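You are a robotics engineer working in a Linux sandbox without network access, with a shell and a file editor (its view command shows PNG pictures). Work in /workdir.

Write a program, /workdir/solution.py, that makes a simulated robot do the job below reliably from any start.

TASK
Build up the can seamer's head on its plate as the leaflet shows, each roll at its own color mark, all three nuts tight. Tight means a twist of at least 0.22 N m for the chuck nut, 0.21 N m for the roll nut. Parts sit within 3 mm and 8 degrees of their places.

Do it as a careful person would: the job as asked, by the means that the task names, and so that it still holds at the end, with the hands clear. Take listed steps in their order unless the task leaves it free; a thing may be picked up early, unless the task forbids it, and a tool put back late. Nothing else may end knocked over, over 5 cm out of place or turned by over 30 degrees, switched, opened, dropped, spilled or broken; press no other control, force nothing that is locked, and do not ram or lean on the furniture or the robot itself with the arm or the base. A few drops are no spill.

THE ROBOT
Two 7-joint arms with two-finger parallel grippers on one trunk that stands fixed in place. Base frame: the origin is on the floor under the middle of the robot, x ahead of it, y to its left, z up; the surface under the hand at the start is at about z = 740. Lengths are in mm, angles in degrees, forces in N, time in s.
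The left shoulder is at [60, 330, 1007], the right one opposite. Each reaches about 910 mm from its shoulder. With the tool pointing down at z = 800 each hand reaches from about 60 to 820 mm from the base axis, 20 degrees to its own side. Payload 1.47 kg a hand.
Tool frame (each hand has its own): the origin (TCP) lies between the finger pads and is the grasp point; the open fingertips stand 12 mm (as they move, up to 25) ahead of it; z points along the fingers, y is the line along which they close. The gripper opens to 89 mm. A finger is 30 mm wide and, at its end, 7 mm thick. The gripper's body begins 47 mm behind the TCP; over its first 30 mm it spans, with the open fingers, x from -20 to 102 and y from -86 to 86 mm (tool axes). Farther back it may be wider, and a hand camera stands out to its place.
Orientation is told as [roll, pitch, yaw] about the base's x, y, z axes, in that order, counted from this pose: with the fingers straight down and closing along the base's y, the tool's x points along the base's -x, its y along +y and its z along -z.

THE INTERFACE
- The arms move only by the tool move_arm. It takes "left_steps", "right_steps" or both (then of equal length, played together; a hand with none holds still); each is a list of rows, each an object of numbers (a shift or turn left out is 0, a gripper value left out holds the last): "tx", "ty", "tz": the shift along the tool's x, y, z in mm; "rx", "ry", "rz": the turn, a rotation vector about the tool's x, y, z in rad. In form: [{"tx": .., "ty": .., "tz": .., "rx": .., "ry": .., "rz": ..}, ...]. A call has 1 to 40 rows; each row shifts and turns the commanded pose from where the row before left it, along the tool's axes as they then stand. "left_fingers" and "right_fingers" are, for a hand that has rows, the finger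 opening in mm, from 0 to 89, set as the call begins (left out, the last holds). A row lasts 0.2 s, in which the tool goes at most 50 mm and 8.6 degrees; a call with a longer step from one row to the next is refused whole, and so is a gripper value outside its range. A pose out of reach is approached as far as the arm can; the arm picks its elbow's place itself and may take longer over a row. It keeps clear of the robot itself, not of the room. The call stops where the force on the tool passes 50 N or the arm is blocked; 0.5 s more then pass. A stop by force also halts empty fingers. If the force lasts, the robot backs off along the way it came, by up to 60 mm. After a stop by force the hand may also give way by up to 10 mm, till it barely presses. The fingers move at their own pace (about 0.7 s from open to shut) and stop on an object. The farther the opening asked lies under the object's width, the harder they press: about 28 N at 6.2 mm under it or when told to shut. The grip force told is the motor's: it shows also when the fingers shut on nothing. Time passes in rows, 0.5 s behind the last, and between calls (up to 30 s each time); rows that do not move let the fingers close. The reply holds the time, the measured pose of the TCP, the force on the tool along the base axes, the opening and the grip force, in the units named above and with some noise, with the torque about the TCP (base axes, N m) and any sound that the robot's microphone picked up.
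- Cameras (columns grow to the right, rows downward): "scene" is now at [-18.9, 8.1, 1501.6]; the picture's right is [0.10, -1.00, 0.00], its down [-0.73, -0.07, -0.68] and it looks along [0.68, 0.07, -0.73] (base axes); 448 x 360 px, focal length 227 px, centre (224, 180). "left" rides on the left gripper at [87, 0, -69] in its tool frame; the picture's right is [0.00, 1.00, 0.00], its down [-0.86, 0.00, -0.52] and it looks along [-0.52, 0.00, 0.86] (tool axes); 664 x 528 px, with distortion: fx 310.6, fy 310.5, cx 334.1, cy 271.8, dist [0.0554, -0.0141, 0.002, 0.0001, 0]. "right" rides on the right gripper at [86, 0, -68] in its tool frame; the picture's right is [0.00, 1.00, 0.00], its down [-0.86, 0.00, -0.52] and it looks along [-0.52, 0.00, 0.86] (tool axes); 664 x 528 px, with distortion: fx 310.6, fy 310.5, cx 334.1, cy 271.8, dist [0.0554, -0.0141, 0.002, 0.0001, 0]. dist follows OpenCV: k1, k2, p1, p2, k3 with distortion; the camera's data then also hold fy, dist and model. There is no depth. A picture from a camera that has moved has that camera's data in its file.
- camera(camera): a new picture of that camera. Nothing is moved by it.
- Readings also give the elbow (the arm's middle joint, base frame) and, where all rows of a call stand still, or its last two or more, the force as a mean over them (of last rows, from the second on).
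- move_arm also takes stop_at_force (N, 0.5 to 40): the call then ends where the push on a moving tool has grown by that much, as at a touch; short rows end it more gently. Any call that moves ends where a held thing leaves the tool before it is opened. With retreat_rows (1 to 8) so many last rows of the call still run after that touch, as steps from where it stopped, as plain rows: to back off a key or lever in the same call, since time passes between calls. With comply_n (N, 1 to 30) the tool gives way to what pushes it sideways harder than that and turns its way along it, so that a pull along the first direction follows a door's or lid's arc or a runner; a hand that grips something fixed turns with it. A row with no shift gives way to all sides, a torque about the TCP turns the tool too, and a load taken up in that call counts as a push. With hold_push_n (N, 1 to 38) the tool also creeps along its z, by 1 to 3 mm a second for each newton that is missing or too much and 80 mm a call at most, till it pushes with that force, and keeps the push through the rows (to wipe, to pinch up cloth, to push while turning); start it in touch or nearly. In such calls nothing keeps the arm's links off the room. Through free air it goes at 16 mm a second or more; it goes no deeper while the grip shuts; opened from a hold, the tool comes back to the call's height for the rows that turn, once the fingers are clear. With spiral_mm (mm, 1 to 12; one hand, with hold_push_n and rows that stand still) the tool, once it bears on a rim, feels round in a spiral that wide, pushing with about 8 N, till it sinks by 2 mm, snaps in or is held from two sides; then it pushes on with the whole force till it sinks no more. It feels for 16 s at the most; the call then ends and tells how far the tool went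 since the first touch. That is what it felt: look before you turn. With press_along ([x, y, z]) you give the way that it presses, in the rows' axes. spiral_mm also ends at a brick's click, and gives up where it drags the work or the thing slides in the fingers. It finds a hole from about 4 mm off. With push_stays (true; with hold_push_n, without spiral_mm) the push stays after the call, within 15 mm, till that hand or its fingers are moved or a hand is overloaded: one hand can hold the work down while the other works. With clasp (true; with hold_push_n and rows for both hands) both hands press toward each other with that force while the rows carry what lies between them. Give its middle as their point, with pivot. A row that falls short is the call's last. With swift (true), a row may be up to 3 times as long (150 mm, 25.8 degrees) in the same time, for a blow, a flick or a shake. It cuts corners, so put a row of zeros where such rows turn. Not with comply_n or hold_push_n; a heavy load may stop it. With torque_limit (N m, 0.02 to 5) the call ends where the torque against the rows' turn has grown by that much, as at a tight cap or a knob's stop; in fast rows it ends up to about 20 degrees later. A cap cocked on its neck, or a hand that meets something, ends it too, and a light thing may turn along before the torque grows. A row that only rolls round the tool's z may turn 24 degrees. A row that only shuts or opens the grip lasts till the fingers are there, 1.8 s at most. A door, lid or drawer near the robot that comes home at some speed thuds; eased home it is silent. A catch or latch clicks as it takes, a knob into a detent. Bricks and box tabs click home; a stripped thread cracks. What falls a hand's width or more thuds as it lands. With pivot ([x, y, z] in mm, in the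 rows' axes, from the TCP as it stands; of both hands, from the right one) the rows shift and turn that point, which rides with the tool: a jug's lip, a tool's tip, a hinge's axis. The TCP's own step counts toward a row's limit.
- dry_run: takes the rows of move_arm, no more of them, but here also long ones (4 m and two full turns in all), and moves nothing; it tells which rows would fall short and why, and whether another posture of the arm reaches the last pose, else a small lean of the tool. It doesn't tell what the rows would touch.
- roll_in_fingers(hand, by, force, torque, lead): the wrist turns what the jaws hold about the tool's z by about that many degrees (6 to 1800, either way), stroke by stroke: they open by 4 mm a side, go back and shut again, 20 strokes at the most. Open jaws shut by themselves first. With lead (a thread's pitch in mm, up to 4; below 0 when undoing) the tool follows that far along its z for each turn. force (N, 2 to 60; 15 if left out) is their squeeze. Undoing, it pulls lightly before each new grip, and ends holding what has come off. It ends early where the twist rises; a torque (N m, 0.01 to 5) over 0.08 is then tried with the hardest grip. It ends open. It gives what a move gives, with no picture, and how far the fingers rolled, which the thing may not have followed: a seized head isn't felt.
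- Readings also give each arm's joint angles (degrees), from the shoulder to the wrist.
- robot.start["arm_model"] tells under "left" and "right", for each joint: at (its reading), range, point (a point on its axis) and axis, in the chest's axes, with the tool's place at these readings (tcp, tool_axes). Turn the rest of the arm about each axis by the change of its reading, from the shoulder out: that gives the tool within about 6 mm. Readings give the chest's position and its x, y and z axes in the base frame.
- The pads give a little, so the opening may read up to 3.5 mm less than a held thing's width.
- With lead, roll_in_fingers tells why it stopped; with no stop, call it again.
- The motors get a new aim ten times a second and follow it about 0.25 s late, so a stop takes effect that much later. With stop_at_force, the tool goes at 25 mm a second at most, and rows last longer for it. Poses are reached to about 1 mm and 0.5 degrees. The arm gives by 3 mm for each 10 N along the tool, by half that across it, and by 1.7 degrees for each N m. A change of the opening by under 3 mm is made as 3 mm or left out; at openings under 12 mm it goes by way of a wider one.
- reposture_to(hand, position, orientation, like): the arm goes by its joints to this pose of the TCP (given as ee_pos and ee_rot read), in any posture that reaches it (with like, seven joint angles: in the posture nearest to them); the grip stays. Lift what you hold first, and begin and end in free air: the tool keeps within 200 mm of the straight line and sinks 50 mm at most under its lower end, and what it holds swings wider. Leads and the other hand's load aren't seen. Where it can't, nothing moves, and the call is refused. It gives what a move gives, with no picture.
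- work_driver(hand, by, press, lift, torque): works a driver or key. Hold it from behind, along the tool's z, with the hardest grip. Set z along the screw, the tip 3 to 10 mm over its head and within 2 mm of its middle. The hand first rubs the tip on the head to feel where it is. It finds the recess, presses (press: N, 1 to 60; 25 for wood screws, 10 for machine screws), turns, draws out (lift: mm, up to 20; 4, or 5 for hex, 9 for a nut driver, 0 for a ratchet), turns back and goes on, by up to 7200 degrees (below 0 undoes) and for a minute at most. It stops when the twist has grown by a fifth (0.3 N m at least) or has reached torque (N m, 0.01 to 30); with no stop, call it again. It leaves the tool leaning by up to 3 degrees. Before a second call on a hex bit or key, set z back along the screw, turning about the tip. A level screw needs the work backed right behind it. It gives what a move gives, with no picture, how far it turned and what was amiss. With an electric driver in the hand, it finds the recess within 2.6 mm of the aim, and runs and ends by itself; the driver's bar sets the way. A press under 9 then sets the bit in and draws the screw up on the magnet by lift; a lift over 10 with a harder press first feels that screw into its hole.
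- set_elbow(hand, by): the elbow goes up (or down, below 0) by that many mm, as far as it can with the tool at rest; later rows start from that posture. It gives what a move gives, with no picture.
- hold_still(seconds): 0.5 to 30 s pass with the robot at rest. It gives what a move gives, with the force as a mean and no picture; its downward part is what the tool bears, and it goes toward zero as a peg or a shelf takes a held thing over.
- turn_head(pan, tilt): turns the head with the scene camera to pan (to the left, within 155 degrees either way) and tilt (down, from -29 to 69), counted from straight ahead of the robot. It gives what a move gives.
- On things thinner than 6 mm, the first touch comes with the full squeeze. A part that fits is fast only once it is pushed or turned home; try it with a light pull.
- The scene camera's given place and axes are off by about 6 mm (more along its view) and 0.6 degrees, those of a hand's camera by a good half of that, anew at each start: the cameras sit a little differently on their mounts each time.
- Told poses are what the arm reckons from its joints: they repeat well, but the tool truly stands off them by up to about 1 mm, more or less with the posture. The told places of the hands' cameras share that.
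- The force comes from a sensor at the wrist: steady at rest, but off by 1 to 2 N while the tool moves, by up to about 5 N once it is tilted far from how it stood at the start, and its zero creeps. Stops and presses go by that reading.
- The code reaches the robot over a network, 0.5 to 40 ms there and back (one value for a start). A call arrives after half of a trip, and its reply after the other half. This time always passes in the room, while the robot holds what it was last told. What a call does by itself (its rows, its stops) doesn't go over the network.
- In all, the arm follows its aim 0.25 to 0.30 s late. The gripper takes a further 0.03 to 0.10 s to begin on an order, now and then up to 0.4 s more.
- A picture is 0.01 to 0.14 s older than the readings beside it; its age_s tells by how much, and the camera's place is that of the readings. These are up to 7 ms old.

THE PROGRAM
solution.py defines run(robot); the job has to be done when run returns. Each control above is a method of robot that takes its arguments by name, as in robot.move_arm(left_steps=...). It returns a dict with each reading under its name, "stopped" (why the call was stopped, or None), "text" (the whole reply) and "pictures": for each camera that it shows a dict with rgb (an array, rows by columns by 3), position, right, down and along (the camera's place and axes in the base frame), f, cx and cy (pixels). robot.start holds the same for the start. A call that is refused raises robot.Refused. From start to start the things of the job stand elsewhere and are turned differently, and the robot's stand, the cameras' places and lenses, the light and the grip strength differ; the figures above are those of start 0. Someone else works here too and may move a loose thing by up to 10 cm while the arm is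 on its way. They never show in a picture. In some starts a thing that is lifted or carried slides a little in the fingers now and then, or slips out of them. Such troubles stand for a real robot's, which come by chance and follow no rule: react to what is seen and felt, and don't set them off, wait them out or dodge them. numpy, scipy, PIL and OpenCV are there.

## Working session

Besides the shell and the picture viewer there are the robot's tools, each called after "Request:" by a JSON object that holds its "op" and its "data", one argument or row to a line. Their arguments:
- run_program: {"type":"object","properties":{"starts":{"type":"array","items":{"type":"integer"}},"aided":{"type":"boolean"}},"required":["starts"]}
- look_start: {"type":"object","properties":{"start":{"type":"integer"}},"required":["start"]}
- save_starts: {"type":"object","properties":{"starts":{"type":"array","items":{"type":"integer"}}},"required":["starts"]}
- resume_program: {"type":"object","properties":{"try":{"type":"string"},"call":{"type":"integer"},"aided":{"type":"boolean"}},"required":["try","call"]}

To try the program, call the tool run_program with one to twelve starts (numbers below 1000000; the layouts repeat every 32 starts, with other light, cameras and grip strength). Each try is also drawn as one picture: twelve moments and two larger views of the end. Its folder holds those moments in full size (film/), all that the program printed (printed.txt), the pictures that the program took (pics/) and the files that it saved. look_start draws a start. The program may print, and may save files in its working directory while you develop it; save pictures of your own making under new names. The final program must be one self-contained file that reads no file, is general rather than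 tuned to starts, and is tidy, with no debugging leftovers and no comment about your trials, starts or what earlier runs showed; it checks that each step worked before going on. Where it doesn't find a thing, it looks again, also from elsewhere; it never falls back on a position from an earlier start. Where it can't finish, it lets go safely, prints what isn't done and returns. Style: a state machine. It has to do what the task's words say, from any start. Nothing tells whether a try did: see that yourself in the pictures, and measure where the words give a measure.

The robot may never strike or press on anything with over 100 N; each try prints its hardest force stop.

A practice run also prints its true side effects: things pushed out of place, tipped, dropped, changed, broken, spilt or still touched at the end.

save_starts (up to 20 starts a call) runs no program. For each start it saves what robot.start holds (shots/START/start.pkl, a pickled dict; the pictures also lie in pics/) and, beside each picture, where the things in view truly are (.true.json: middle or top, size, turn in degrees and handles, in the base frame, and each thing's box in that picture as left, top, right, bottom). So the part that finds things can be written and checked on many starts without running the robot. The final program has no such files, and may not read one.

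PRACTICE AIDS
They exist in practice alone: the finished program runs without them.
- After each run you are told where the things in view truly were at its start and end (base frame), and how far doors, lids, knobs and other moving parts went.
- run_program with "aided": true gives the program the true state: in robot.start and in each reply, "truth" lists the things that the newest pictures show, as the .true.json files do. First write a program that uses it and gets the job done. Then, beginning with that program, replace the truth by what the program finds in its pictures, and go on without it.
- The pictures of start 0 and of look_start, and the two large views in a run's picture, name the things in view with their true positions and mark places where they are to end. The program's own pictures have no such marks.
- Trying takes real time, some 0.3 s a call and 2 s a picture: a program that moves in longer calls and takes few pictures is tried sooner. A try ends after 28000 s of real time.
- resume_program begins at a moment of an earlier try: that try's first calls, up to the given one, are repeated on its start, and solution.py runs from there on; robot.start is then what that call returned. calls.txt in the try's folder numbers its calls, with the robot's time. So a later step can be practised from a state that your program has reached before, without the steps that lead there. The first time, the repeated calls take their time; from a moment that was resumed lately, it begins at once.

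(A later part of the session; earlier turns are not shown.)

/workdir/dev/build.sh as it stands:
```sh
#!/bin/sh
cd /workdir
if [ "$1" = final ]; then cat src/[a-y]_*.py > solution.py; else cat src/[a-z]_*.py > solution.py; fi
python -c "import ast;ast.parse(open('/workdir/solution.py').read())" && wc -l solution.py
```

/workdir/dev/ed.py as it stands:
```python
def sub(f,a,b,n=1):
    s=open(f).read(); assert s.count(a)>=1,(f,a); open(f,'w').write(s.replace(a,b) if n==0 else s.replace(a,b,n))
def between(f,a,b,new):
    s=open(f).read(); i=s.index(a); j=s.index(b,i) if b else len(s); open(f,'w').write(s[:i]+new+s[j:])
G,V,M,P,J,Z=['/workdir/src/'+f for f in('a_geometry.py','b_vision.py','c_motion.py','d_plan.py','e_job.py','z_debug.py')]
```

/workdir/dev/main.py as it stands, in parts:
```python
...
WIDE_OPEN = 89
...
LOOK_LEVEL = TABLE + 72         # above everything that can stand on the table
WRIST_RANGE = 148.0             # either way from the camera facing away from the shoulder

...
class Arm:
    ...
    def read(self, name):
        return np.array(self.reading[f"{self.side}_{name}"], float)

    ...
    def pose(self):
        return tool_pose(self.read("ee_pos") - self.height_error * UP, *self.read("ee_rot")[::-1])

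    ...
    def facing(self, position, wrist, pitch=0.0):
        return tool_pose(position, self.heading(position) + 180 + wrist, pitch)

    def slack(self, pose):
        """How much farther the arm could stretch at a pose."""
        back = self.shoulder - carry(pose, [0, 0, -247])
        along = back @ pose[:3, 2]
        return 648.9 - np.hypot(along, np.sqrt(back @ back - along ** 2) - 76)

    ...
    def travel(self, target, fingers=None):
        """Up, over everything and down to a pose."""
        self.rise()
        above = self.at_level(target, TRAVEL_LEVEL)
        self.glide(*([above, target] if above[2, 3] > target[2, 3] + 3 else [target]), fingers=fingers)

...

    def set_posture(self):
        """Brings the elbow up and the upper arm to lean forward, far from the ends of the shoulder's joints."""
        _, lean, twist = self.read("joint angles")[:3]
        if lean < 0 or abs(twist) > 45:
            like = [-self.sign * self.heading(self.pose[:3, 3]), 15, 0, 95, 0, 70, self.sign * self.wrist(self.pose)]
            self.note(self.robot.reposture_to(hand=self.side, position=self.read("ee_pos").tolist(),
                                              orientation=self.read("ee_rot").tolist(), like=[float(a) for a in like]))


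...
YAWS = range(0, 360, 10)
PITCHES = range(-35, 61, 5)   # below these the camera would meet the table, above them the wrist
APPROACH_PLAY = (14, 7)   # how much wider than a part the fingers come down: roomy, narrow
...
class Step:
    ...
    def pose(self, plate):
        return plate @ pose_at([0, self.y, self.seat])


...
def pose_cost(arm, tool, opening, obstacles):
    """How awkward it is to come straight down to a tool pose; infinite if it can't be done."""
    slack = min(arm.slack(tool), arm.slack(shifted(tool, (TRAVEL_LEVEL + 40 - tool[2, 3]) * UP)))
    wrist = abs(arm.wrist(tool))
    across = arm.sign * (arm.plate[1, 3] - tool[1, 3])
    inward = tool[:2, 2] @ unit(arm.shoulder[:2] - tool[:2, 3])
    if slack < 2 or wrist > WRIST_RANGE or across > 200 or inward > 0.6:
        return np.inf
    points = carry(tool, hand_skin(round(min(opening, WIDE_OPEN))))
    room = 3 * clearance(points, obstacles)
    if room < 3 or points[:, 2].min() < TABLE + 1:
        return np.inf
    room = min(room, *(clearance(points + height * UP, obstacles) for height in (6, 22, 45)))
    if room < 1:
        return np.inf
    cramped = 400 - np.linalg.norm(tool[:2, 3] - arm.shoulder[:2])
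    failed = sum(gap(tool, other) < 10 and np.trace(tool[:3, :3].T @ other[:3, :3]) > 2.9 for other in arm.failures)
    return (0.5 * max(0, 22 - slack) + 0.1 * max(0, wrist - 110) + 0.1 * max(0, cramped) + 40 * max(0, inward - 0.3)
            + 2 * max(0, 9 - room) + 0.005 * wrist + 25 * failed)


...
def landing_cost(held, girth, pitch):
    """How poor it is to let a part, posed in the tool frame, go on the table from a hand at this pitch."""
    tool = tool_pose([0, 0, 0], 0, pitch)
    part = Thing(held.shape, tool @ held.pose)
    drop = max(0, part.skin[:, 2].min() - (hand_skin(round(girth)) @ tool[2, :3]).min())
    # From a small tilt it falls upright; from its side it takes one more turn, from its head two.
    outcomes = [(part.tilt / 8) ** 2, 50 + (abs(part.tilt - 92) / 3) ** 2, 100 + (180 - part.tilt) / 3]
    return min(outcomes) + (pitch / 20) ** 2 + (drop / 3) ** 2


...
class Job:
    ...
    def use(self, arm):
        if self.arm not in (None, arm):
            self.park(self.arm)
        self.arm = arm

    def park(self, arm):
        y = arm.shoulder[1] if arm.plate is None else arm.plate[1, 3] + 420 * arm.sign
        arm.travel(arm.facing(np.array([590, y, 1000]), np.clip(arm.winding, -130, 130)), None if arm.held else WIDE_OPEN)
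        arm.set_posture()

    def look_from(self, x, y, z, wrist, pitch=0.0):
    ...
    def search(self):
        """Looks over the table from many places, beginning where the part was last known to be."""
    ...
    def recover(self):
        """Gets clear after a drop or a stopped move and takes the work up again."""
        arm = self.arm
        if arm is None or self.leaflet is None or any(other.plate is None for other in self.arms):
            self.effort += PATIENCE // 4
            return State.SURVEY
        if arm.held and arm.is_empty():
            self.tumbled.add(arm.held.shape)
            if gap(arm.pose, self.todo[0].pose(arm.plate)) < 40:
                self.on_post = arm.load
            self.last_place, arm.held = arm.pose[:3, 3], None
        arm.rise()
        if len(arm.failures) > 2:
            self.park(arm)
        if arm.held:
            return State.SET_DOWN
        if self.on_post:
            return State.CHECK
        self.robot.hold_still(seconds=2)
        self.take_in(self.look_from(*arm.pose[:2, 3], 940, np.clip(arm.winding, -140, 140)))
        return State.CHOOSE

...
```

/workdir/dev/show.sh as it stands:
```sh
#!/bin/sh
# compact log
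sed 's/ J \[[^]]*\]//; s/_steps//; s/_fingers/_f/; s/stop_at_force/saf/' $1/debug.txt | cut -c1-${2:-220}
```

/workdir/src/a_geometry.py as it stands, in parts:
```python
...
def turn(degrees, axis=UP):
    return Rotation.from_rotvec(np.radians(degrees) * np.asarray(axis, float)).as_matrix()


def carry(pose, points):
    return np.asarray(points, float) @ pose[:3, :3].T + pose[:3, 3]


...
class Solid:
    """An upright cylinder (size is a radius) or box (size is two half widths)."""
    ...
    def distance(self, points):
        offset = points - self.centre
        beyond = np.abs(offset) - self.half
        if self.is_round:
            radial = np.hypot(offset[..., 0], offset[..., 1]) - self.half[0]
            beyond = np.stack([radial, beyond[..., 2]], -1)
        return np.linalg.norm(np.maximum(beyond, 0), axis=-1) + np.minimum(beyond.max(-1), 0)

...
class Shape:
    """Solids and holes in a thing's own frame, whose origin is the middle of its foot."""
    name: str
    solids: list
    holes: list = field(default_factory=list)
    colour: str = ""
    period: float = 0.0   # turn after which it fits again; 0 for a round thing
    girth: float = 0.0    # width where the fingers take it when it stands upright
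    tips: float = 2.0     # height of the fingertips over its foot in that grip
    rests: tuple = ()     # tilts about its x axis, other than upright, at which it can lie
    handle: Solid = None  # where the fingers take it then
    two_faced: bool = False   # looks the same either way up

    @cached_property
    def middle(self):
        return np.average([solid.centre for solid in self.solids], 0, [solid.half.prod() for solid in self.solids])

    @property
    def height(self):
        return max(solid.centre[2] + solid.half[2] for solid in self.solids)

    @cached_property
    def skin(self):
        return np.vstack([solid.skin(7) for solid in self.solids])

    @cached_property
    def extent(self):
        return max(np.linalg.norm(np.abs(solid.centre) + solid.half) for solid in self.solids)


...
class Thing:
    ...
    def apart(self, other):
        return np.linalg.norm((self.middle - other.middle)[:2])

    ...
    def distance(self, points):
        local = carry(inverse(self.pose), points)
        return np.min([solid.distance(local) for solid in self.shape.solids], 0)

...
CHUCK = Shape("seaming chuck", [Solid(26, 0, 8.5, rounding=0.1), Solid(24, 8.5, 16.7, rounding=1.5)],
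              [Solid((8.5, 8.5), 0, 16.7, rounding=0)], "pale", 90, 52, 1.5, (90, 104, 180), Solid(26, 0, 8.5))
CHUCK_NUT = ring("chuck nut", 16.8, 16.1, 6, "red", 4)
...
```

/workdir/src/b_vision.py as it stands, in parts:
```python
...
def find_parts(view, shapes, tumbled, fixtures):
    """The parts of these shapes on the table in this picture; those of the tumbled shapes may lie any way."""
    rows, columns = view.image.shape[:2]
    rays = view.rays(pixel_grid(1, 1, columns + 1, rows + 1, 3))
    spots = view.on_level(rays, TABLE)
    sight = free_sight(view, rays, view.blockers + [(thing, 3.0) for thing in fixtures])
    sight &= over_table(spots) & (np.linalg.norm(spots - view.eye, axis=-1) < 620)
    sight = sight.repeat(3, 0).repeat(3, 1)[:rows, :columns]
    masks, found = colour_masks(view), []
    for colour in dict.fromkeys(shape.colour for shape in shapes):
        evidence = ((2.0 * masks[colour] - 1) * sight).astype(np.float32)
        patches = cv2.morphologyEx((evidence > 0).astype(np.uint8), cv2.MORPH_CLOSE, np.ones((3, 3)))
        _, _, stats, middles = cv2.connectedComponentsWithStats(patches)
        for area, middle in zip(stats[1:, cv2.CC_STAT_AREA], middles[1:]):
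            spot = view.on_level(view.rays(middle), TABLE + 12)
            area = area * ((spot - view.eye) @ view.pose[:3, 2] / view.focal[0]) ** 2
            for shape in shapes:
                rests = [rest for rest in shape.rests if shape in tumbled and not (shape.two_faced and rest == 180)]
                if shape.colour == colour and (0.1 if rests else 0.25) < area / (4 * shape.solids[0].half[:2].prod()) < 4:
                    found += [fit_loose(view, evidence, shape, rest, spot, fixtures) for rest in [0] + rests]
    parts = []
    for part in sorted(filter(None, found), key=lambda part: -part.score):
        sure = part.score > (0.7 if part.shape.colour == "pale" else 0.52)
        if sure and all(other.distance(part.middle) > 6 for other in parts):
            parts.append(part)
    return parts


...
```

```bash
cd /workdir; for s in 3 5; do echo "=== $s"; dev/show.sh runs/015_start$s 230 | grep -v '^    #' | sed -n '/INJECT/,$p' | tail -n +1 | awk 'NR<=400' | cut -c1-200 | ( [ $s = 3 ] && head -60 || tail -75 ); done
```

```text
=== 3
INJECT seaming chuck
RECOVER seaming chuck #69 t166
  TILTED [('seaming chuck', [379.0, 68.0, 749.0], 180, -11.0)]
  seen #73 [('thrust collar', 573, 320, 0.9), ('seaming chuck', 379, 68, ('T180', -11), 0.89), ('roll arm', 576, 232, 0.85), ('bushing', 519, 61, 0.78), ('seaming chuck', 380, 61, ('T104', 126), 0.72)
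CHOOSE seaming chuck #73 t174
  grip right seaming chuck [384.72  54.32 767.26] cost 24 [-54.01 -25.     0.  ] False
APPROACH seaming chuck #73 t174
  TILTED [('seaming chuck', [379.0, 68.0, 749.0], 180, -11.0)]
  seen #77 [('thrust collar', 346, -160, 0.93), ('seaming chuck', 378, 68, ('T180', -11), 0.86), ('chuck nut', 496, -149, 0.84), ('bushing', 498, -70, 0.82), ('bushing', 520, 61, 0.76), ('roll nut', 5
CHOOSE seaming chuck #77 t209
  grip left seaming chuck [378.35  68.06 756.7 ] cost 68 [-150.61  -35.      0.  ] False
APPROACH seaming chuck #77 t209
  TILTED [('seaming chuck', [379.0, 68.0, 749.0], 180, -11.0)]
  seen #81 [('thrust collar', 347, -159, 0.9), ('seaming chuck', 379, 67, ('T180', -11), 0.82)]
PICK seaming chuck #81 t236
  !! Hindered the fingers met something on the way down
RECOVER seaming chuck #83 t242
  TILTED [('seaming chuck', [402.0, 16.0, 749.0], 180, -16.0)]
  seen #87 [('seaming chuck', 402, 16, ('T180', -17), 0.89), ('chuck nut', 495, -149, 0.89), ('bushing', 497, -70, 0.82), ('bushing', 519, 60, 0.75)]
CHOOSE seaming chuck #87 t250
  grip right seaming chuck [378.9   67.47 756.7 ] cost 68 [-51.3 -35.    0. ] False
APPROACH seaming chuck #87 t250
  TILTED [('seaming chuck', [402.0, 16.0, 749.0], 180, -16.0)]
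  seen #90 [('thrust collar', 346, -161, 0.92), ('seaming chuck', 402, 16, ('T180', -17), 0.86), ('bushing', 498, -70, 0.84), ('bushing', 519, 61, 0.78), ('roll nut', 583, -226, 0.71), ('chuck nut', 4
CHOOSE seaming chuck #90 t278
  grip right seaming chuck [402.01  15.62 756.7 ] cost 68 [162.77 -35.     0.  ] False
APPROACH seaming chuck #90 t278
  TILTED [('seaming chuck', [402.0, 16.0, 749.0], 180, -16.0)]
  seen #93 [('seaming chuck', 402, 16, ('T180', -16), 0.85)]
PICK seaming chuck #93 t300
SET_DOWN seaming chuck #97 t311
  TILTED [('seaming chuck', [419.0, 14.0, 883.0], 95, -13.0)]
  held #99 sup 0.76 [0. 0. 0.] [0. 0. 0.]
  seen #99 [('thrust collar', 345, -159, 0.94), ('roll arm', 574, 232, 0.91), ('roll arm', 586, -307, 0.9), ('chuck nut', 494, -147, 0.87), ('bushing', 518, 61, 0.84), ('gold roll', 730, -130, 0.83), 
CHOOSE seaming chuck #104 t332
  grip right seaming chuck [409.71  16.42 765.9 ] cost 18 [159.91 -35.     0.  ] False
APPROACH seaming chuck #104 t332
  TILTED [('seaming chuck', [451.0, -11.0, 749.0], 180, -54.0)]
  seen #106 [('seaming chuck', 450, -10, ('T180', -53), 0.8)]
CHOOSE seaming chuck #106 t342
  grip right seaming chuck [450.46 -10.08 756.7 ] cost 68 [-73.43 -35.     0.  ] False
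APPROACH seaming chuck #106 t342
  TILTED [('seaming chuck', [451.0, -11.0, 749.0], 180, -54.0)]
  seen #109 [('thrust collar', 345, -160, 0.93), ('chuck nut', 495, -148, 0.87), ('roll arm', 589, -313, 0.87), ('seaming chuck', 450, -10, ('T180', -53), 0.83), ('roll nut', 579, -222, 0.77), ('bushi
PICK seaming chuck #109 t363
SET_DOWN seaming chuck #113 t374
  TILTED [('seaming chuck', [397.0, 20.0, 882.0], 95, -4.0)]
  held #115 sup 0.66 [0. 0. 0.] [0. 0. 0.]
  seen #115 [('thrust collar', 573, 319, 0.91), ('roll arm', 576, 232, 0.86), ('bushing', 520, 60, 0.84)]
CHOOSE seaming chuck #120 t394
  grip left seaming chuck [398.85  11.42 766.  ] cost 17 [99.9 40.  -0. ] False
APPROACH seaming chuck #120 t394
  TILTED [('seaming chuck', [406.0, 60.0, 749.0], 180, -107.0)]
  seen #123 [('thrust collar', 346, -159, 0.93), ('chuck nut', 495, -147, 0.86), ('bushing', 497, -69, 0.83)]
CHOOSE seaming chuck #123 t410
  grip left seaming chuck [398.85  11.42 766.  ] cost 17 [99.9 40.  -0. ] False
SEARCH seaming chuck #123 t410
  TILTED [('seaming chuck', [406.0, 60.0, 749.0], 180, -107.0)]
  seen #127 [('thrust collar', 346, -159, 0.9), ('chuck nut', 495, -148, 0.9), ('seaming chuck', 405, 61, ('T180', -18), 0.87), ('bushing', 496, -69, 0.83), ('bushing', 518, 61, 0.8), ('roll nut', 578
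CHOOSE seaming chuck #127 t421
=== 5
  TILTED [('blue seaming roll', [813.0, 181.0, 763.0], 126, 57.0)]
  seen #291 [('roll nut', 563, 167, 0.73)]
  TILTED [('blue seaming roll', [813.0, 181.0, 763.0], 126, 57.0)]
  seen #293 [('roll nut', 562, 167, 0.77)]
  TILTED [('blue seaming roll', [813.0, 181.0, 763.0], 126, 57.0)]
  seen #295 [('blue roll', 823, 183, 0.65)]
CHOOSE blue roll #295 t853
  grip left blue roll [822.8  182.89 740.  ] cost 60 [-60. -30.   0.] False
APPROACH blue roll #295 t853
  TILTED [('blue seaming roll', [813.0, 181.0, 763.0], 126, 57.0)]
  seen #298 []
CHOOSE blue roll #298 t863
  grip left blue roll [822.8  182.89 740.  ] cost 60 [-60. -30.   0.] False
SEARCH blue roll #298 t863
  TILTED [('blue seaming roll', [813.0, 181.0, 763.0], 126, 57.0)]
  seen #301 [('roll nut', 563, 167, 0.73)]
  TILTED [('blue seaming roll', [813.0, 181.0, 763.0], 126, 57.0)]
  seen #303 [('roll nut', 562, 166, 0.75)]
  TILTED [('blue seaming roll', [813.0, 181.0, 763.0], 126, 57.0)]
  seen #305 [('blue roll', 823, 183, 0.67)]
CHOOSE blue roll #305 t877
  grip left blue roll [822.73 182.74 740.  ] cost 60 [-60. -30.   0.] False
APPROACH blue roll #305 t877
  TILTED [('blue seaming roll', [813.0, 181.0, 763.0], 126, 57.0)]
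  seen #308 []
CHOOSE blue roll #308 t887
  grip left blue roll [822.73 182.74 740.  ] cost 60 [-60. -30.   0.] False
SEARCH blue roll #308 t887
  TILTED [('blue seaming roll', [813.0, 181.0, 763.0], 126, 57.0)]
  seen #311 [('roll nut', 562, 166, 0.73)]
  TILTED [('blue seaming roll', [813.0, 181.0, 763.0], 126, 57.0)]
  seen #313 [('roll nut', 562, 166, 0.75), ('blue roll', 813, 181, 0.57)]
CHOOSE blue roll #313 t896
  grip left blue roll [812.59 181.02 740.  ] cost 54 [-50. -25.   0.] False
APPROACH blue roll #313 t896
  TILTED [('blue seaming roll', [813.0, 181.0, 763.0], 126, 57.0)]
  seen #315 []
CHOOSE blue roll #315 t903
  grip left blue roll [812.59 181.02 740.  ] cost 54 [-50. -25.   0.] False
SEARCH blue roll #315 t903
  TILTED [('blue seaming roll', [813.0, 181.0, 763.0], 126, 57.0)]
  seen #318 [('roll nut', 563, 167, 0.74)]
  TILTED [('blue seaming roll', [813.0, 181.0, 763.0], 126, 57.0)]
  seen #320 [('roll nut', 563, 166, 0.76)]
  TILTED [('blue seaming roll', [813.0, 181.0, 763.0], 126, 57.0)]
  seen #322 [('blue roll', 822, 183, 0.67)]
CHOOSE blue roll #322 t916
  grip left blue roll [822.3  182.78 740.  ] cost 59 [-60. -30.   0.] False
APPROACH blue roll #322 t916
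  TILTED [('blue seaming roll', [813.0, 181.0, 763.0], 126, 57.0)]
  seen #325 []
CHOOSE blue roll #325 t926
  grip left blue roll [822.3  182.78 740.  ] cost 59 [-60. -30.   0.] False
SEARCH blue roll #325 t926
  TILTED [('blue seaming roll', [813.0, 181.0, 763.0], 126, 57.0)]
  seen #328 [('roll nut', 562, 167, 0.73)]
  TILTED [('blue seaming roll', [813.0, 181.0, 763.0], 126, 57.0)]
  seen #330 [('roll nut', 562, 167, 0.76)]
  TILTED [('blue seaming roll', [813.0, 181.0, 763.0], 126, 57.0)]
  seen #332 [('blue roll', 822, 183, 0.67)]
CHOOSE blue roll #332 t940
  grip left blue roll [822.38 182.53 740.  ] cost 59 [-60. -30.   0.] False
APPROACH blue roll #332 t940
  TILTED [('blue seaming roll', [813.0, 181.0, 763.0], 126, 57.0)]
  seen #335 []
CHOOSE blue roll #335 t950
  grip left blue roll [822.38 182.53 740.  ] cost 59 [-60. -30.   0.] False
SEARCH blue roll #335 t950
  TILTED [('blue seaming roll', [813.0, 181.0, 763.0], 126, 57.0)]
  seen #338 [('roll nut', 562, 167, 0.73)]
  TILTED [('blue seaming roll', [813.0, 181.0, 763.0], 126, 57.0)]
  seen #340 [('roll nut', 562, 167, 0.77)]
  TILTED [('blue seaming roll', [813.0, 181.0, 763.0], 126, 57.0)]
  seen #342 [('blue roll', 823, 183, 0.65)]
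FINISH blue roll #342 t964
```

```bash
cd /workdir; cat > dev/inj_sum.py <<'E'
import sys,re
for run in sys.argv[1:]:
    print('==',run); line=''; last=None
    for l in open(run+'/debug.txt'):
        if l.startswith('INJECT'): print(line); line=l.strip()+': '; last=None
        elif l.startswith('  TILTED') and line:
            t=[(a[0][:12],a[2]) for a in eval(l[9:]) if a[1][2]<800]
            if t and t!=last: line+=str(t)+' '; last=t
        elif re.match('[A-Z_]+ ',l) and line:
            line+={'SET_DOWN':'D','SEARCH':'S','CHOOSE':'','APPROACH':'a','PICK':'p','FIT':'F','CHECK':'c','TIGHTEN':'T','RECOVER':'R'}.get(l.split()[0],l.split()[0])
        elif l.startswith('  !!'): line+='!('+l[5:].strip()[9:40]+')'
        elif l.startswith('  twist'): line+='('+l.split()[1]+')'
    print(line)
E
python dev/inj_sum.py runs/015_start{33,1,2,5}; dev/show.sh runs/015_start3 200 | grep -E '#(80|82|83|84) '; grep -h twist runs/015_*/debug.txt | grep -v '#' | tr '\n' ' '
```

```text
== runs/015_start33

INJECT chuck spacer: R[('chuck spacer', 180)] apFcapFcap
INJECT chuck nut: R[('chuck spacer', 180)] apFcTcTcT(0.370)cap
INJECT roll arm: R[('chuck spacer', 180)] apFcapFcapFcap
INJECT bushing: R[('chuck spacer', 180)] SapDapFcap
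INJECT gold roll: R[('chuck spacer', 180), ('gold seaming', 180)] SapD[('chuck spacer', 180)] a[('chuck spacer', 180), ('gold seaming', 180)] pF[('chuck spacer', 180)] cap
INJECT blue roll: R[('chuck spacer', 180), ('blue seaming', 180)] apF[('chuck spacer', 180)] cap
INJECT thrust collar: R[('chuck spacer', 180), ('thrust colla', 180)] apF[('chuck spacer', 180)] capFcap
INJECT roll nut: R[('chuck spacer', 180)] apFcTcTcT(0.310)cap
INJECT roll nut: R[('chuck spacer', 180), ('roll nut', 180)] apF[('chuck spacer', 180)] cpDaapFcTcTcT(0.320)cFINISH
== runs/015_start1

INJECT seaming chuck: RapFcap
INJECT chuck nut: R[('chuck nut', 180)] apFcpDa[('chuck nut', 90)] pDapFcTcTcT(0.420)capFcap
INJECT roll arm: RapFcapFcapDap
INJECT bushing: R[('bronze bushi', 180)] apDa[('bronze bushi', 103)] pDapFcapDap
INJECT gold roll: RapFcapDapFcapFcapFcap
INJECT roll nut: R[('roll nut', 90)] apFcTcTcT(0.330)capDa[('roll nut', 180)] p
INJECT roll nut: RSapFcTcTcT(0.320)cFINISH
== runs/015_start2

INJECT chuck spacer: R[('chuck spacer', 180)] apFcapFcap
INJECT chuck nut: RD[('chuck spacer', 180)] apFcTcTcT(0.380)cap
INJECT roll arm: R[('chuck spacer', 180), ('roll arm', 90)] apD[('chuck spacer', 180)] apFcap
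INJECT roll arm: R[('chuck spacer', 180)] apFcap
INJECT bushing: R[('chuck spacer', 180), ('bronze bushi', 104)] a[('chuck spacer', 180)] pF[('chuck spacer', 180), ('bronze bushi', 104)] c[('chuck spacer', 180)] a[('chuck spacer', 180), ('bronze bushi', 104)] pD[('chuck spacer', 180)] apFcapFcapFcap
INJECT thrust collar: R[('chuck spacer', 180)] apFcap
INJECT thrust collar: R[('chuck spacer', 180), ('thrust colla', 180)] apF[('chuck spacer', 180)] capFcTcTcT(0.350)capFcTcTcT(0.350)cFINISH
== runs/015_start5
(0.380)capFcap
INJECT roll arm: RapFcap
INJECT bushing: R[('bronze bushi', 104)] apFcapDaap
INJECT bushing: R[('bronze bushi', 104)] apDapFcapFcap
INJECT blue roll: R[('blue seaming', 126)] SaSaSaSaSaSaSaSFINISH
    #80 t236 glide<travel l {'left': 23, 'left_f': 89.0} [384.7, 71.0, 840.3] [-0.1, -34.9, -150.5] w 88.8 F [-1.6, 0.7, -0.6] T [-0.07, -0.15, 0.11]  
    #82 t238 glide<pick l {'left': 5, 'left_f': 66.0} [384.8, 71.0, 840.3] [-0.1, -34.9, -150.5] w 65.7 F [-1.6, 0.6, -0.5] T [-0.06, -0.16, 0.1]  
    #83 t242 feel_to<pick l {'left': 18, 'saf': 8} [385.6, 69.8, 781.5] [0.4, -34.9, -150.9] w 65.7 F [-1.5, 1.7, 1.3] T [-0.11, -0.18, 0.13] stopped in row 17 (left hand): TOUCH 
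RECOVER seaming chuck #83 t242
    #84 t245 rise<recover l {'left': 9} [385.9, 70.6, 884.6] [0.3, -34.9, -150.8] w 65.7 F [-1.4, 0.8, -0.8] T [-0.09, -0.12, 0.1]  
  twist 0.420   twist 0.330   twist 0.320   twist 0.380   twist 0.350   twist 0.350   twist 0.370   twist 0.310   twist 0.320   twist 0.380 
```

```bash
cd /workdir; grep -l -i -E 'crack|strip' runs/01[2-5]*/debug.txt; grep -h -o -E "'(sound|heard)[^}]*" runs/01[2-5]*/debug.txt | sed 's/[0-9.]\+/N/g' | sort | uniq -c | sort -rn | head; cat dev/t24.py; dev/show.sh runs/015_start1 330 | grep -A28 -m1 'TIGHTEN roll nut' | cut -c1-330
```

```text
     16 'heard': 'thud'
from lib import *
class Rb: pass
st=4; t=caltour(st); rb=Rb(); rb.start=pickle.load(open(f'/workdir/shots/{st}/start.pkl','rb')); arms=[Arm(rb,s) for s in('left','right')]
for a in arms: a.plate=t['plate'].pose
fixed=[(t['plate'],0),(Thing(PEDESTAL,t['plate'].pose),0),(t['leaflet'],6)]
py=t['plate'].pose[1,3]
for s in PARTS:
    if s is BLUE_ROLL: continue
    for r in s.rests:
        out=[]; t0=time.time()
        for yaw,spot in ((0,[500,py+150,0]),(90,[700,py+220,0]),(200,[780,py-200,0]),(300,[540,py,0])):
            p=Thing(s,pose_at([0,0,0],turn(yaw)@turn(r,[1,0,0]))).laid_at(np.array(spot))
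            g=plan_grip(arms,p,fixed)
            if g.arm is None: out.append('NONE'); continue
            a=g.arm; T=p.pose@g.tool; a.held=Thing(s,inverse(g.tool)); a.girth=g.girth; a.aim=T
            h=carry(inverse(g.tool),s.handle.centre)
            tool=plan_set_down(a,a,fixed); q=Thing(s,tool@a.held.pose); a.held=None
            out.append('%s c%.0f p%.0f r%.0f(%.0f,%.0f)>p%.0f w%.0f t%.0f d%.0f'%(a.side[0],g.cost,angles_of(T)[1],angles_of(T)[2],h[0],tip_reach(g.girth)-h[2],angles_of(tool)[1],a.wrist(tool),q.tilt,q.skin[:,2].min()-TABLE))
        print('%-13s %3d'%(s.name,r),' | '.join(out),'%.1fs'%((time.time()-t0)/4))
TIGHTEN roll nut #431 t1234
    #432 t1236 glide<travel l {'left': 5, 'left_f': 39.6} [689.8, 118.0, 880.7] [0.1, 0.0, 161.3] w 39.5 F [-0.3, -1.8, 0.7] T [0.26, -0.04, -0.01]  
    #433 t1237 feel_to<tighten l {'left': 6, 'saf': 8} [689.8, 117.7, 865.1] [0.1, 0.0, 161.3] w 39.5 F [-0.3, -2.0, 0.5] T [0.29, -0.05, 0.0]  
    #434 t1300 tighten<run l {'by': 1800.0, 'force': 15, 'torque': 0.26, 'lead': 1.25} [689.4, 117.8, 862.7] [-0.6, -0.6, -18.6] w 42.0 F [-0.6, -2.0, 0.9] T [0.3, -0.09, 0.01]  {'fingers rolled': 1080.0, 'strokes': 7}
CHECK roll nut #434 t1300
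    #435 t1302 rise<see_post l {'left': 4} [689.5, 118.1, 881.6] [-0.6, -0.7, -18.6] w 42.0 F [-0.2, -2.0, 0.6] T [0.29, -0.04, 0.0]  
    #436 t1303 set_f<see_post l {'left': 1, 'left_fingers': 89.0} [689.6, 118.2, 881.4] [-0.6, -0.7, -18.6] w 88.8 F [-0.4, -2.0, 0.8] T [0.29, -0.06, 0.0]  
  TILTED [('roll nut', [454.0, 389.0, 754.0], 90, 79.0)]
  plate sup 0.73 [ 0.21 -0.03]
  post #437 sup 0.74 [0.06 0.06 3.5 ]
TIGHTEN roll nut #437 t1303
    #438 t1309 glide<travel l {'left': 28, 'left_f': 39.6} [689.8, 118.4, 881.3] [-0.1, -0.2, 161.3] w 39.5 F [-0.2, -1.9, 0.7] T [0.27, -0.04, 0.0]  
    #439 t1311 feel_to<tighten l {'left': 7, 'saf': 8} [689.2, 118.1, 860.9] [-0.1, -0.2, 161.2] w 39.5 F [-0.2, -1.7, 0.8] T [0.24, -0.03, 0.01]  
    #440 t1375 tighten<run l {'by': 1546.693624780848, 'force': 15, 'torque': 0.26, 'lead': 1.25} [688.9, 117.4, 858.1] [0.2, -0.4, -9.1] w 41.5 F [-0.1, -1.7, 0.3] T [0.25, -0.02, 0.01]  {'fingers rolled': 1070.0, 'strokes': 7}
CHECK roll nut #440 t1375
    #441 t1376 rise<see_post l {'left': 5} [689.0, 116.6, 881.9] [0.2, -0.4, -9.1] w 41.5 F [-0.2, -1.9, 0.5] T [0.28, -0.04, 0.01]  
    #442 t1377 set_f<see_post l {'left': 1, 'left_fingers': 89.0} [688.3, 117.8, 881.5] [0.2, -0.3, -9.1] w 88.8 F [0.1, -1.9, 0.7] T [0.29, 0.02, 0.01]  
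  TILTED [('roll nut', [454.0, 389.0, 754.0], 90, 79.0)]
  plate sup 0.72 [-0.34  0.03]
  post #443 sup 0.75 [ 0.03  0.14 -0.18]
TIGHTEN roll nut #443 t1377
    #444 t1383 glide<travel l {'left': 26, 'left_f': 39.6} [689.9, 118.1, 881.3] [0.1, -0.1, 161.3] w 39.2 F [-0.2, -1.7, 0.7] T [0.25, -0.04, 0.0]  
    #445 t1386 feel_to<tighten l {'left': 8, 'saf': 8} [689.9, 118.1, 857.2] [0.1, -0.2, 161.3] w 39.2 F [-0.1, -1.8, 0.7] T [0.27, -0.02, 0.01]  
    #446 t1398 tighten<run l {'by': 540.0, 'force': 15, 'torque': 0.26, 'lead': 1.25} [689.2, 117.5, 857.0] [-0.2, -0.2, 138.8] w 41.5 F [0.1, -1.6, 0.5] T [0.23, 0.01, 0.01] the twist at the wrist rose to the torque asked for {'fingers rolled': 10.0, 'strokes': 2}
    #447 t1399 set_f<feel_twist l {'left': 1, 'left_fingers': 0.0} [689.2, 117.4, 857.0] [-0.2, -0.3, 138.7] w 26.8 F [-0.2, -1.5, 0.8] T [0.22, -0.09, 0.01]  
    #448 t1400 feel_twist<_tw l {'left': 2} [689.2, 117.5, 857.0] [-0.2, -0.3, 137.7] w 26.8 F [0.8, -2.0, 0.8] T [0.24, 0.08, 0.06]  
    #449 t1401 feel_twist<_tw l {'left': 2} [689.2, 117.4, 857.0] [-0.2, -0.3, 137.0] w 27.2 F [1.0, -2.4, 0.6] T [0.23, -0.03, 0.26]  
    #450 t1402 feel_twist<_tw l {'left': 2} [689.2, 117.5, 857.0] [-0.2, -0.2, 136.3] w 27.2 F [-0.1, -1.9, 0.6] T [0.26, -0.03, 0.28]  
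    #451 t1403 feel_twist<_tw l {'left': 2} [689.3, 117.4, 857.0] [-0.1, -0.2, 135.2] w 27.2 F [-0.4, -1.6, 1.0] T [0.24, -0.01, 0.34]  
```

```bash
cd /workdir; grep -h -E 'arm fell short' -B2 runs/015_start2/debug.txt | cut -c1-420; python - <<'E'
import re,glob,numpy as np
J=[]
for f in glob.glob('runs/012*/debug.txt')+glob.glob('runs/015_start[1235]/debug.txt')+['runs/015_start33/debug.txt']:
    for l in open(f):
        m=re.search(r' ([lr]) \{.*?\} \[[^]]*\] (\[[^]]*\]).* J (\[[^]]*\])',l)
        if m: J.append(eval(m[3])+[eval(m[2])[1]])
J=np.array(J); print(len(J))
for k in range(8): print(k+1,np.percentile(J[:,k],[0,.1,1,5,50,95,99,99.9,100]))
print(J[(abs(J[:,4])>80)|(J[:,5]<5)][::3])
E
```

```text
4841
1 [-145. -136.  -42.  -14.   16.   48.   84.  123.  129.]
2 [-60.   -51.8   -9.    10.    40.    60.    67.    79.32  85.  ]
3 [-141.   -114.32  -76.    -38.      6.     41.     64.6   118.12  129.  ]
4 [ 31.    32.    40.    53.    85.   135.   155.   166.48 172.  ]
5 [-175.    -99.96  -50.6   -30.     -4.     28.     77.    154.36  174.  ]
6 [-94. -94. -72.  24.  62.  78.  84.  93.  95.]
7 [-175.   -175.   -166.   -157.      1.    113.    161.    168.16  170.  ]
8 [-35.2 -35.1 -34.8  -9.7   0.1  39.9  77.6  87.7  88.1]
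[[  20.    26.     7.   126.   -38.     3.    33.    25. ]
 [  34.    13.    -1.   143.   -12.     4.    14.    20.3]
 [  11.    20.     1.   136.   -10.     4.    11.    20. ]
 [ -25.    56.    70.   124.  -175.    22.   119.    65. ]
 [ -28.    57.    74.   124.  -168.    20.   110.    65. ]
 [ 116.    66.   -64.   138.    11.   -41.    59.    69.7]
 [ 114.    43.   -53.   128.   -83.    24.   154.    60. ]
 [  -1.    39.    43.   150.    -5.   -69.   -27.    72.1]
 [   3.    49.    38.   146.    -8.   -74.   -30.    72.1]
 [  75.    70.   -67.   128.    -2.   -42.    68.    68.8]
 [  76.    66.   -70.   129.    -6.   -41.    68.    68.8]
 [   6.    39.    31.   149.     2.   -70.   -20.    66.9]
 [  -1.    47.    10.   125.    -1.   -79.    -8.    87.7]
 [ -50.    -3.    53.   161.   174.    49.  -175.    69.4]
 [ -49.   -22.    50.   158.   133.    37.  -134.    60.1]
 [ -26.    12.    21.   153.   151.    44.  -175.    60.2]
 [  24.    34.    18.   144.    -6.   -72.   -10.    76.6]
 [  25.    44.    17.   140.    -8.   -78.   -12.    77.1]
 [ -16.    48.    17.   147.   -13.   -94.   -15.    84.1]
 [ -17.    40.    19.   150.   -12.   -90.   -13.    84.1]
 [  21.    52.   -30.   155.   -27.   -90.    13.    60. ]
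 [  30.    19.   -47.   166.   -41.   -68.    13.    60. ]
 [ -11.    49.    14.   135.     9.   -88.   -10.    83.2]
 [  10.    40.     6.   142.    -5.   -87.    -4.    85.1]
 [  11.    47.     6.   139.    -5.   -90.    -5.    85. ]
 [  60.    58.   -57.   143.    -8.   -72.    49.    68.5]
 [  63.    53.   -63.   146.   -13.   -69.    49.    68.5]
 [  17.    51.    -3.   125.     0.   -77.     3.    80.7]
 [  42.    40.   -14.   106.   -13.   -21.    20.    55.1]
 [  42.    45.   -15.   105.   -12.   -24.    20.    55. ]
 [  -1.    45.    42.   144.     6.   -67.   -30.    67.1]
 [  -3.    37.    45.   146.     9.   -63.   -28.    67.1]
 [   7.    24.    22.   127.   139.    41.  -167.    70.3]
 [ -42.    66.    64.   131.     2.    -2.   -86.    55. ]
 [ -48.    59.    77.   134.     6.     2.   -81.    59.9]
 [ -41.    74.    64.   129.    -2.    -4.   -90.    60.1]
 [  10.    38.    26.   140.    -7.   -67.   -15.    74.2]
 [  12.    45.    24.   137.    -8.   -71.   -17.    74.1]
 [ -81.    85.    68.   148.   -16.   -55.   -77.    80.9]
 [ -81.    81.    72.   149.   -12.   -55.   -75.    80.9]
 [ 128.   -58.  -140.   161.    -4.   -81.   -41.    60. ]
 [ 109.   -24.  -114.   171.     5.   -61.   -25.    60. ]
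 [  -9.     3.   -10.   158.   134.    56.  -165.    70. ]
 [ -10.     3.    33.   159.   135.    73.  -168.    87. ]
 [   1.    12.    20.   157.   134.    76.  -175.    86.5]
 [  30.    21.    -2.   134.    87.    47.  -148.    50.1]
 [  26.    18.    -6.   138.    81.    52.  -150.    50. ]
 [  38.    21.    -7.   132.    88.    48.  -144.    49.9]
 [  36.    -1.    -2.   148.    84.    27.  -122.    39.9]
 [  32.    22.    28.   136.   -87.    59.   150.    50.4]
 [  36.     1.     1.   146.    87.    26.  -122.    40.3]
 [  18.    40.   -18.   156.    -9.   -94.     9.    77.6]
 [  72.    56.   -48.   127.    42.   -43.    24.    76.4]
 [  70.    62.   -44.   124.    43.   -46.    26.    76.4]
 [  93.    41.   -80.   156.   144.    84.  -138.    73.6]
 [ 100.    40.   -89.   156.   140.    82.  -135.    73.9]
 [ -26.    51.    36.   128.   -24.   -52.   -23.    71.4]
 [   1.    50.    -1.   115.   -36.   -76.    10.    87.7]
 [   0.    57.    -1.   111.   -36.   -78.     8.    87.7]
 [ -56.    53.    44.   144.   -52.   -51.   -27.    76.7]
 [ -58.    49.    47.   146.   -52.   -50.   -23.    76.7]
 [   7.    44.    -8.   138.    -4.   -83.     6.    80.2]
 [ -18.    27.    15.   149.     1.   -61.    -7.    66. ]
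 [ -17.    32.    14.   147.     0.   -64.    -8.    65.9]
 [ -25.    77.    55.   119.   -54.   -34.   -32.    80.4]
 [ -27.    70.    58.   122.   -51.   -33.   -30.    80.5]]
```

```bash
cd /workdir/dev; python - <<'E'
from ed import *
sub(G,'"pale", 90, 52, 1.5, (90, 104, 180), Solid(26, 0, 8.5))','"pale", 90, 52, 1.5, (180,), Solid(26, 0, 8.5))')
sub(V,'if sure and all(other.distance(part.middle) > 6 for other in parts):','if sure and all(other.distance(part.middle) > 6 and other.apart(part) > 18 for other in parts):')
sub(P,'PITCHES = range(-35, 61, 5)','PITCHES = range(-35, 81, 5)')
sub(P,'''    # From a small tilt it falls upright; from its side it takes one more turn, from its head two.
    outcomes = [(part.tilt / 8) ** 2, 50 + (abs(part.tilt - 92) / 3) ** 2, 100 + (180 - part.tilt) / 3]
''','''    # From a small tilt it falls upright; from its side it takes one more turn.
    outcomes = [(part.tilt / 8) ** 2] + [50 + ((part.tilt - rest) / 3) ** 2 for rest in part.shape.rests if rest < 180]
''')
sub(P,'cramped = 400 - np.linalg.norm(tool[:2, 3] - arm.shoulder[:2])','cramped = 400 - np.linalg.norm((carry(tool, WRIST) - arm.shoulder)[:2])')
sub(M,'back = self.shoulder - carry(pose, [0, 0, -247])','back = self.shoulder - carry(pose, WRIST)')
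sub(M,'WRIST_RANGE = 148.0 ','WRIST = [0, 0, -247]            # in the tool frame\nWRIST_RANGE = 148.0 ')
sub(M,'''    def set_posture(self):
        """Brings the elbow up and the upper arm to lean forward, far from the ends of the shoulder's joints."""
        _, lean, twist = self.read("joint angles")[:3]
        if lean < 0 or abs(twist) > 45:
''','''    @property
    def is_contorted(self):
        """Whether the shoulder or the wrist has folded over to its other side."""
        _, _, twist, _, roll, _, _ = self.read("joint angles")
        return max(abs(twist), abs(roll)) > 95

    def set_posture(self):
        """Brings the elbow up and the upper arm to lean forward, far from the ends of the joints."""
        _, lean, twist = self.read("joint angles")[:3]
        if lean < 0 or abs(twist) > 45 or self.is_contorted:
''')
sub(J,'''        if self.arm not in (None, arm):
            self.park(self.arm)
''','''        if self.arm and (self.arm is not arm or arm.is_contorted):
            self.park(self.arm)
''')
sub(J,'''        arm.travel(arm.facing(np.array([590, y, 1000]), np.clip(arm.winding, -130, 130)), None if arm.held else WIDE_OPEN)
        arm.set_posture()
''','''        aside = arm.facing(np.array([590, y, 1000]), np.clip(arm.winding, -130, 130))
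        try:
            arm.travel(aside, None if arm.held else WIDE_OPEN)
        except Hindered:
            if np.linalg.norm(arm.pose[:3, 3] - aside[:3, 3]) > 150:
                raise
        arm.set_posture()
''')
sub(J,'''        if len(arm.failures) > 2:
            self.park(arm)''','''        if len(arm.failures) > 2 or arm.is_contorted:
            self.park(arm)''')
E
python t24.py
```

```text
chuck spacer   90 r c16 p45 r0(0,8)>p-35 w61 t10 d5 | l c20 p-10 r0(-2,11)>p65 w-62 t15 d4 | l c36 p34 r-15(-2,5)>p-35 w-61 t20 d2 | r c16 p45 r0(0,8)>p-35 w-59 t10 d5 8.6s
chuck spacer  180 r c77 p65 r0(-10,8)>p-25 w-45 t90 d2 | l c77 p65 r0(-10,8)>p-25 w45 t90 d2 | l c77 p55 r-0(-10,5)>p-35 w59 t90 d3 | r c77 p65 r0(-10,8)>p-25 w-45 t90 d2 4.1s
seaming chuck 180 l c111 p-35 r0(4,5)>p70 w-62 t75 d3 | l c111 p-35 r0(4,5)>p70 w-103 t75 d3 | r c120 p-35 r0(2,3)>p75 w106 t70 d9 | r c113 p-35 r-0(2,3)>p75 w106 t70 d9 13.9s
chuck nut      90 r c17 p50 r0(-2,8)>p-25 w46 t15 d4 | l c21 p-5 r0(-4,11)>p65 w-62 t20 d3 | l c36 p34 r-15(-4,5)>p-35 w-61 t20 d4 | r c17 p50 r0(-2,8)>p-25 w-45 t15 d4 7.4s
chuck nut     180 r c78 p55 r0(-10,3)>p-35 w-59 t90 d2 | l c78 p55 r0(-10,3)>p-35 w59 t90 d2 | l c78 p55 r0(-10,3)>p-35 w59 t90 d2 | r c78 p55 r0(-10,3)>p-35 w-59 t90 d2 1.7s
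roll arm       90 l c18 p-30 r-0(-2,5)>p50 w-75 t10 d2 | l c22 p0 r0(-2,11)>p75 w-62 t15 d2 | l c21 p50 r0(-2,5)>p-35 w-60 t5 d2 | l c18 p65 r0(-4,8)>p-20 w-110 t5 d2 7.3s
bushing       104 l c26 p-25 r0(-6,3)>p65 w-81 t14 d6 | l c32 p-10 r0(-6,8)>p65 w-62 t29 d5 | l c47 p44 r-16(-8,3)>p-30 w-55 t29 d7 | r c27 p50 r-0(-2,3)>p-35 w-59 t19 d7 7.1s
bushing       180 l c62 p-30 r0(-4,11)>p45 w-108 t105 d3 | l c62 p45 r0(-0,11)>p-30 w-55 t105 d5 | l c63 p45 r-0(-0,11)>p-30 w-55 t105 d5 | r c63 p45 r0(-0,11)>p-30 w-54 t105 d5 27.6s
gold roll      90 r c15 p40 r-0(2,11)>p-35 w61 t15 d5 | l c20 p-10 r0(-2,11)>p65 w54 t15 d4 | l c38 p39 r-16(-4,3)>p-35 w-61 t15 d2 | r c15 p40 r0(2,11)>p-35 w-59 t15 d5 8.2s
gold roll     180 r c77 p55 r0(-10,5)>p-35 w-59 t90 d2 | l c77 p55 r0(-10,5)>p-35 w59 t90 d2 | r c77 p55 r-0(-10,5)>p-35 w-59 t90 d2 | r c77 p55 r0(-10,5)>p-35 w-59 t90 d2 2.5s
thrust collar  90 l c21 p-25 r-0(-6,3)>p55 w-78 t10 d4 | l c25 p-5 r0(-6,8)>p65 w-62 t20 d5 | l c38 p44 r-17(-8,3)>p-25 w-52 t20 d6 | r c21 p55 r0(-4,5)>p-20 w-30 t15 d5 8.0s
thrust collar 180 NONE | NONE | NONE | NONE 0.1s
roll nut       90 l c19 p-25 r-0(-2,5)>p50 w-78 t15 d5 | l c23 p-5 r0(-4,8)>p65 w-62 t20 d4 | l c38 p39 r-16(-8,3)>p-30 w-55 t20 d5 | r c20 p35 r-0(-2,5)>p-35 w-59 t20 d4 7.6s
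roll nut      180 l c86 p-35 r0(10,3)>p50 w-108 t95 d9 | l c86 p-35 r0(10,3)>p50 w-108 t95 d9 | r c119 p35 r-0(-10,3)>p-35 w-59 t110 d3 | r c86 p-35 r-0(10,3)>p50 w106 t95 d8 8.9s
```

```bash
cd /workdir/dev; python - <<'E'
from ed import *
sub(P,'''    outcomes = [(part.tilt / 8) ** 2] + [50 + ((part.tilt - rest) / 3) ** 2 for rest in part.shape.rests if rest < 180]
''','''    outcomes = [(part.tilt / 8) ** 2 + max(0, part.tilt - 62) ** 2]
    outcomes += [50 + ((part.tilt - rest) / 3) ** 2 for rest in part.shape.rests if rest < 180]
''')
E
sed 's/if s is BLUE_ROLL: continue/if s is not CHUCK: continue/' t24.py > /tmp/t24c.py; PYTHONPATH=. python /tmp/t24c.py; cd ..; dev/build.sh
```

```text
1540 solution.pyTraceback (most recent call last):
  File "/tmp/t24c.py", line 1, in <module>
    from lib import *
  File "/workdir/dev/lib.py", line 4, in <module>
    from main import *
  File "/workdir/dev/main.py", line 10, in <module>
    import cv2
ModuleNotFoundError: No module named 'cv2'
```

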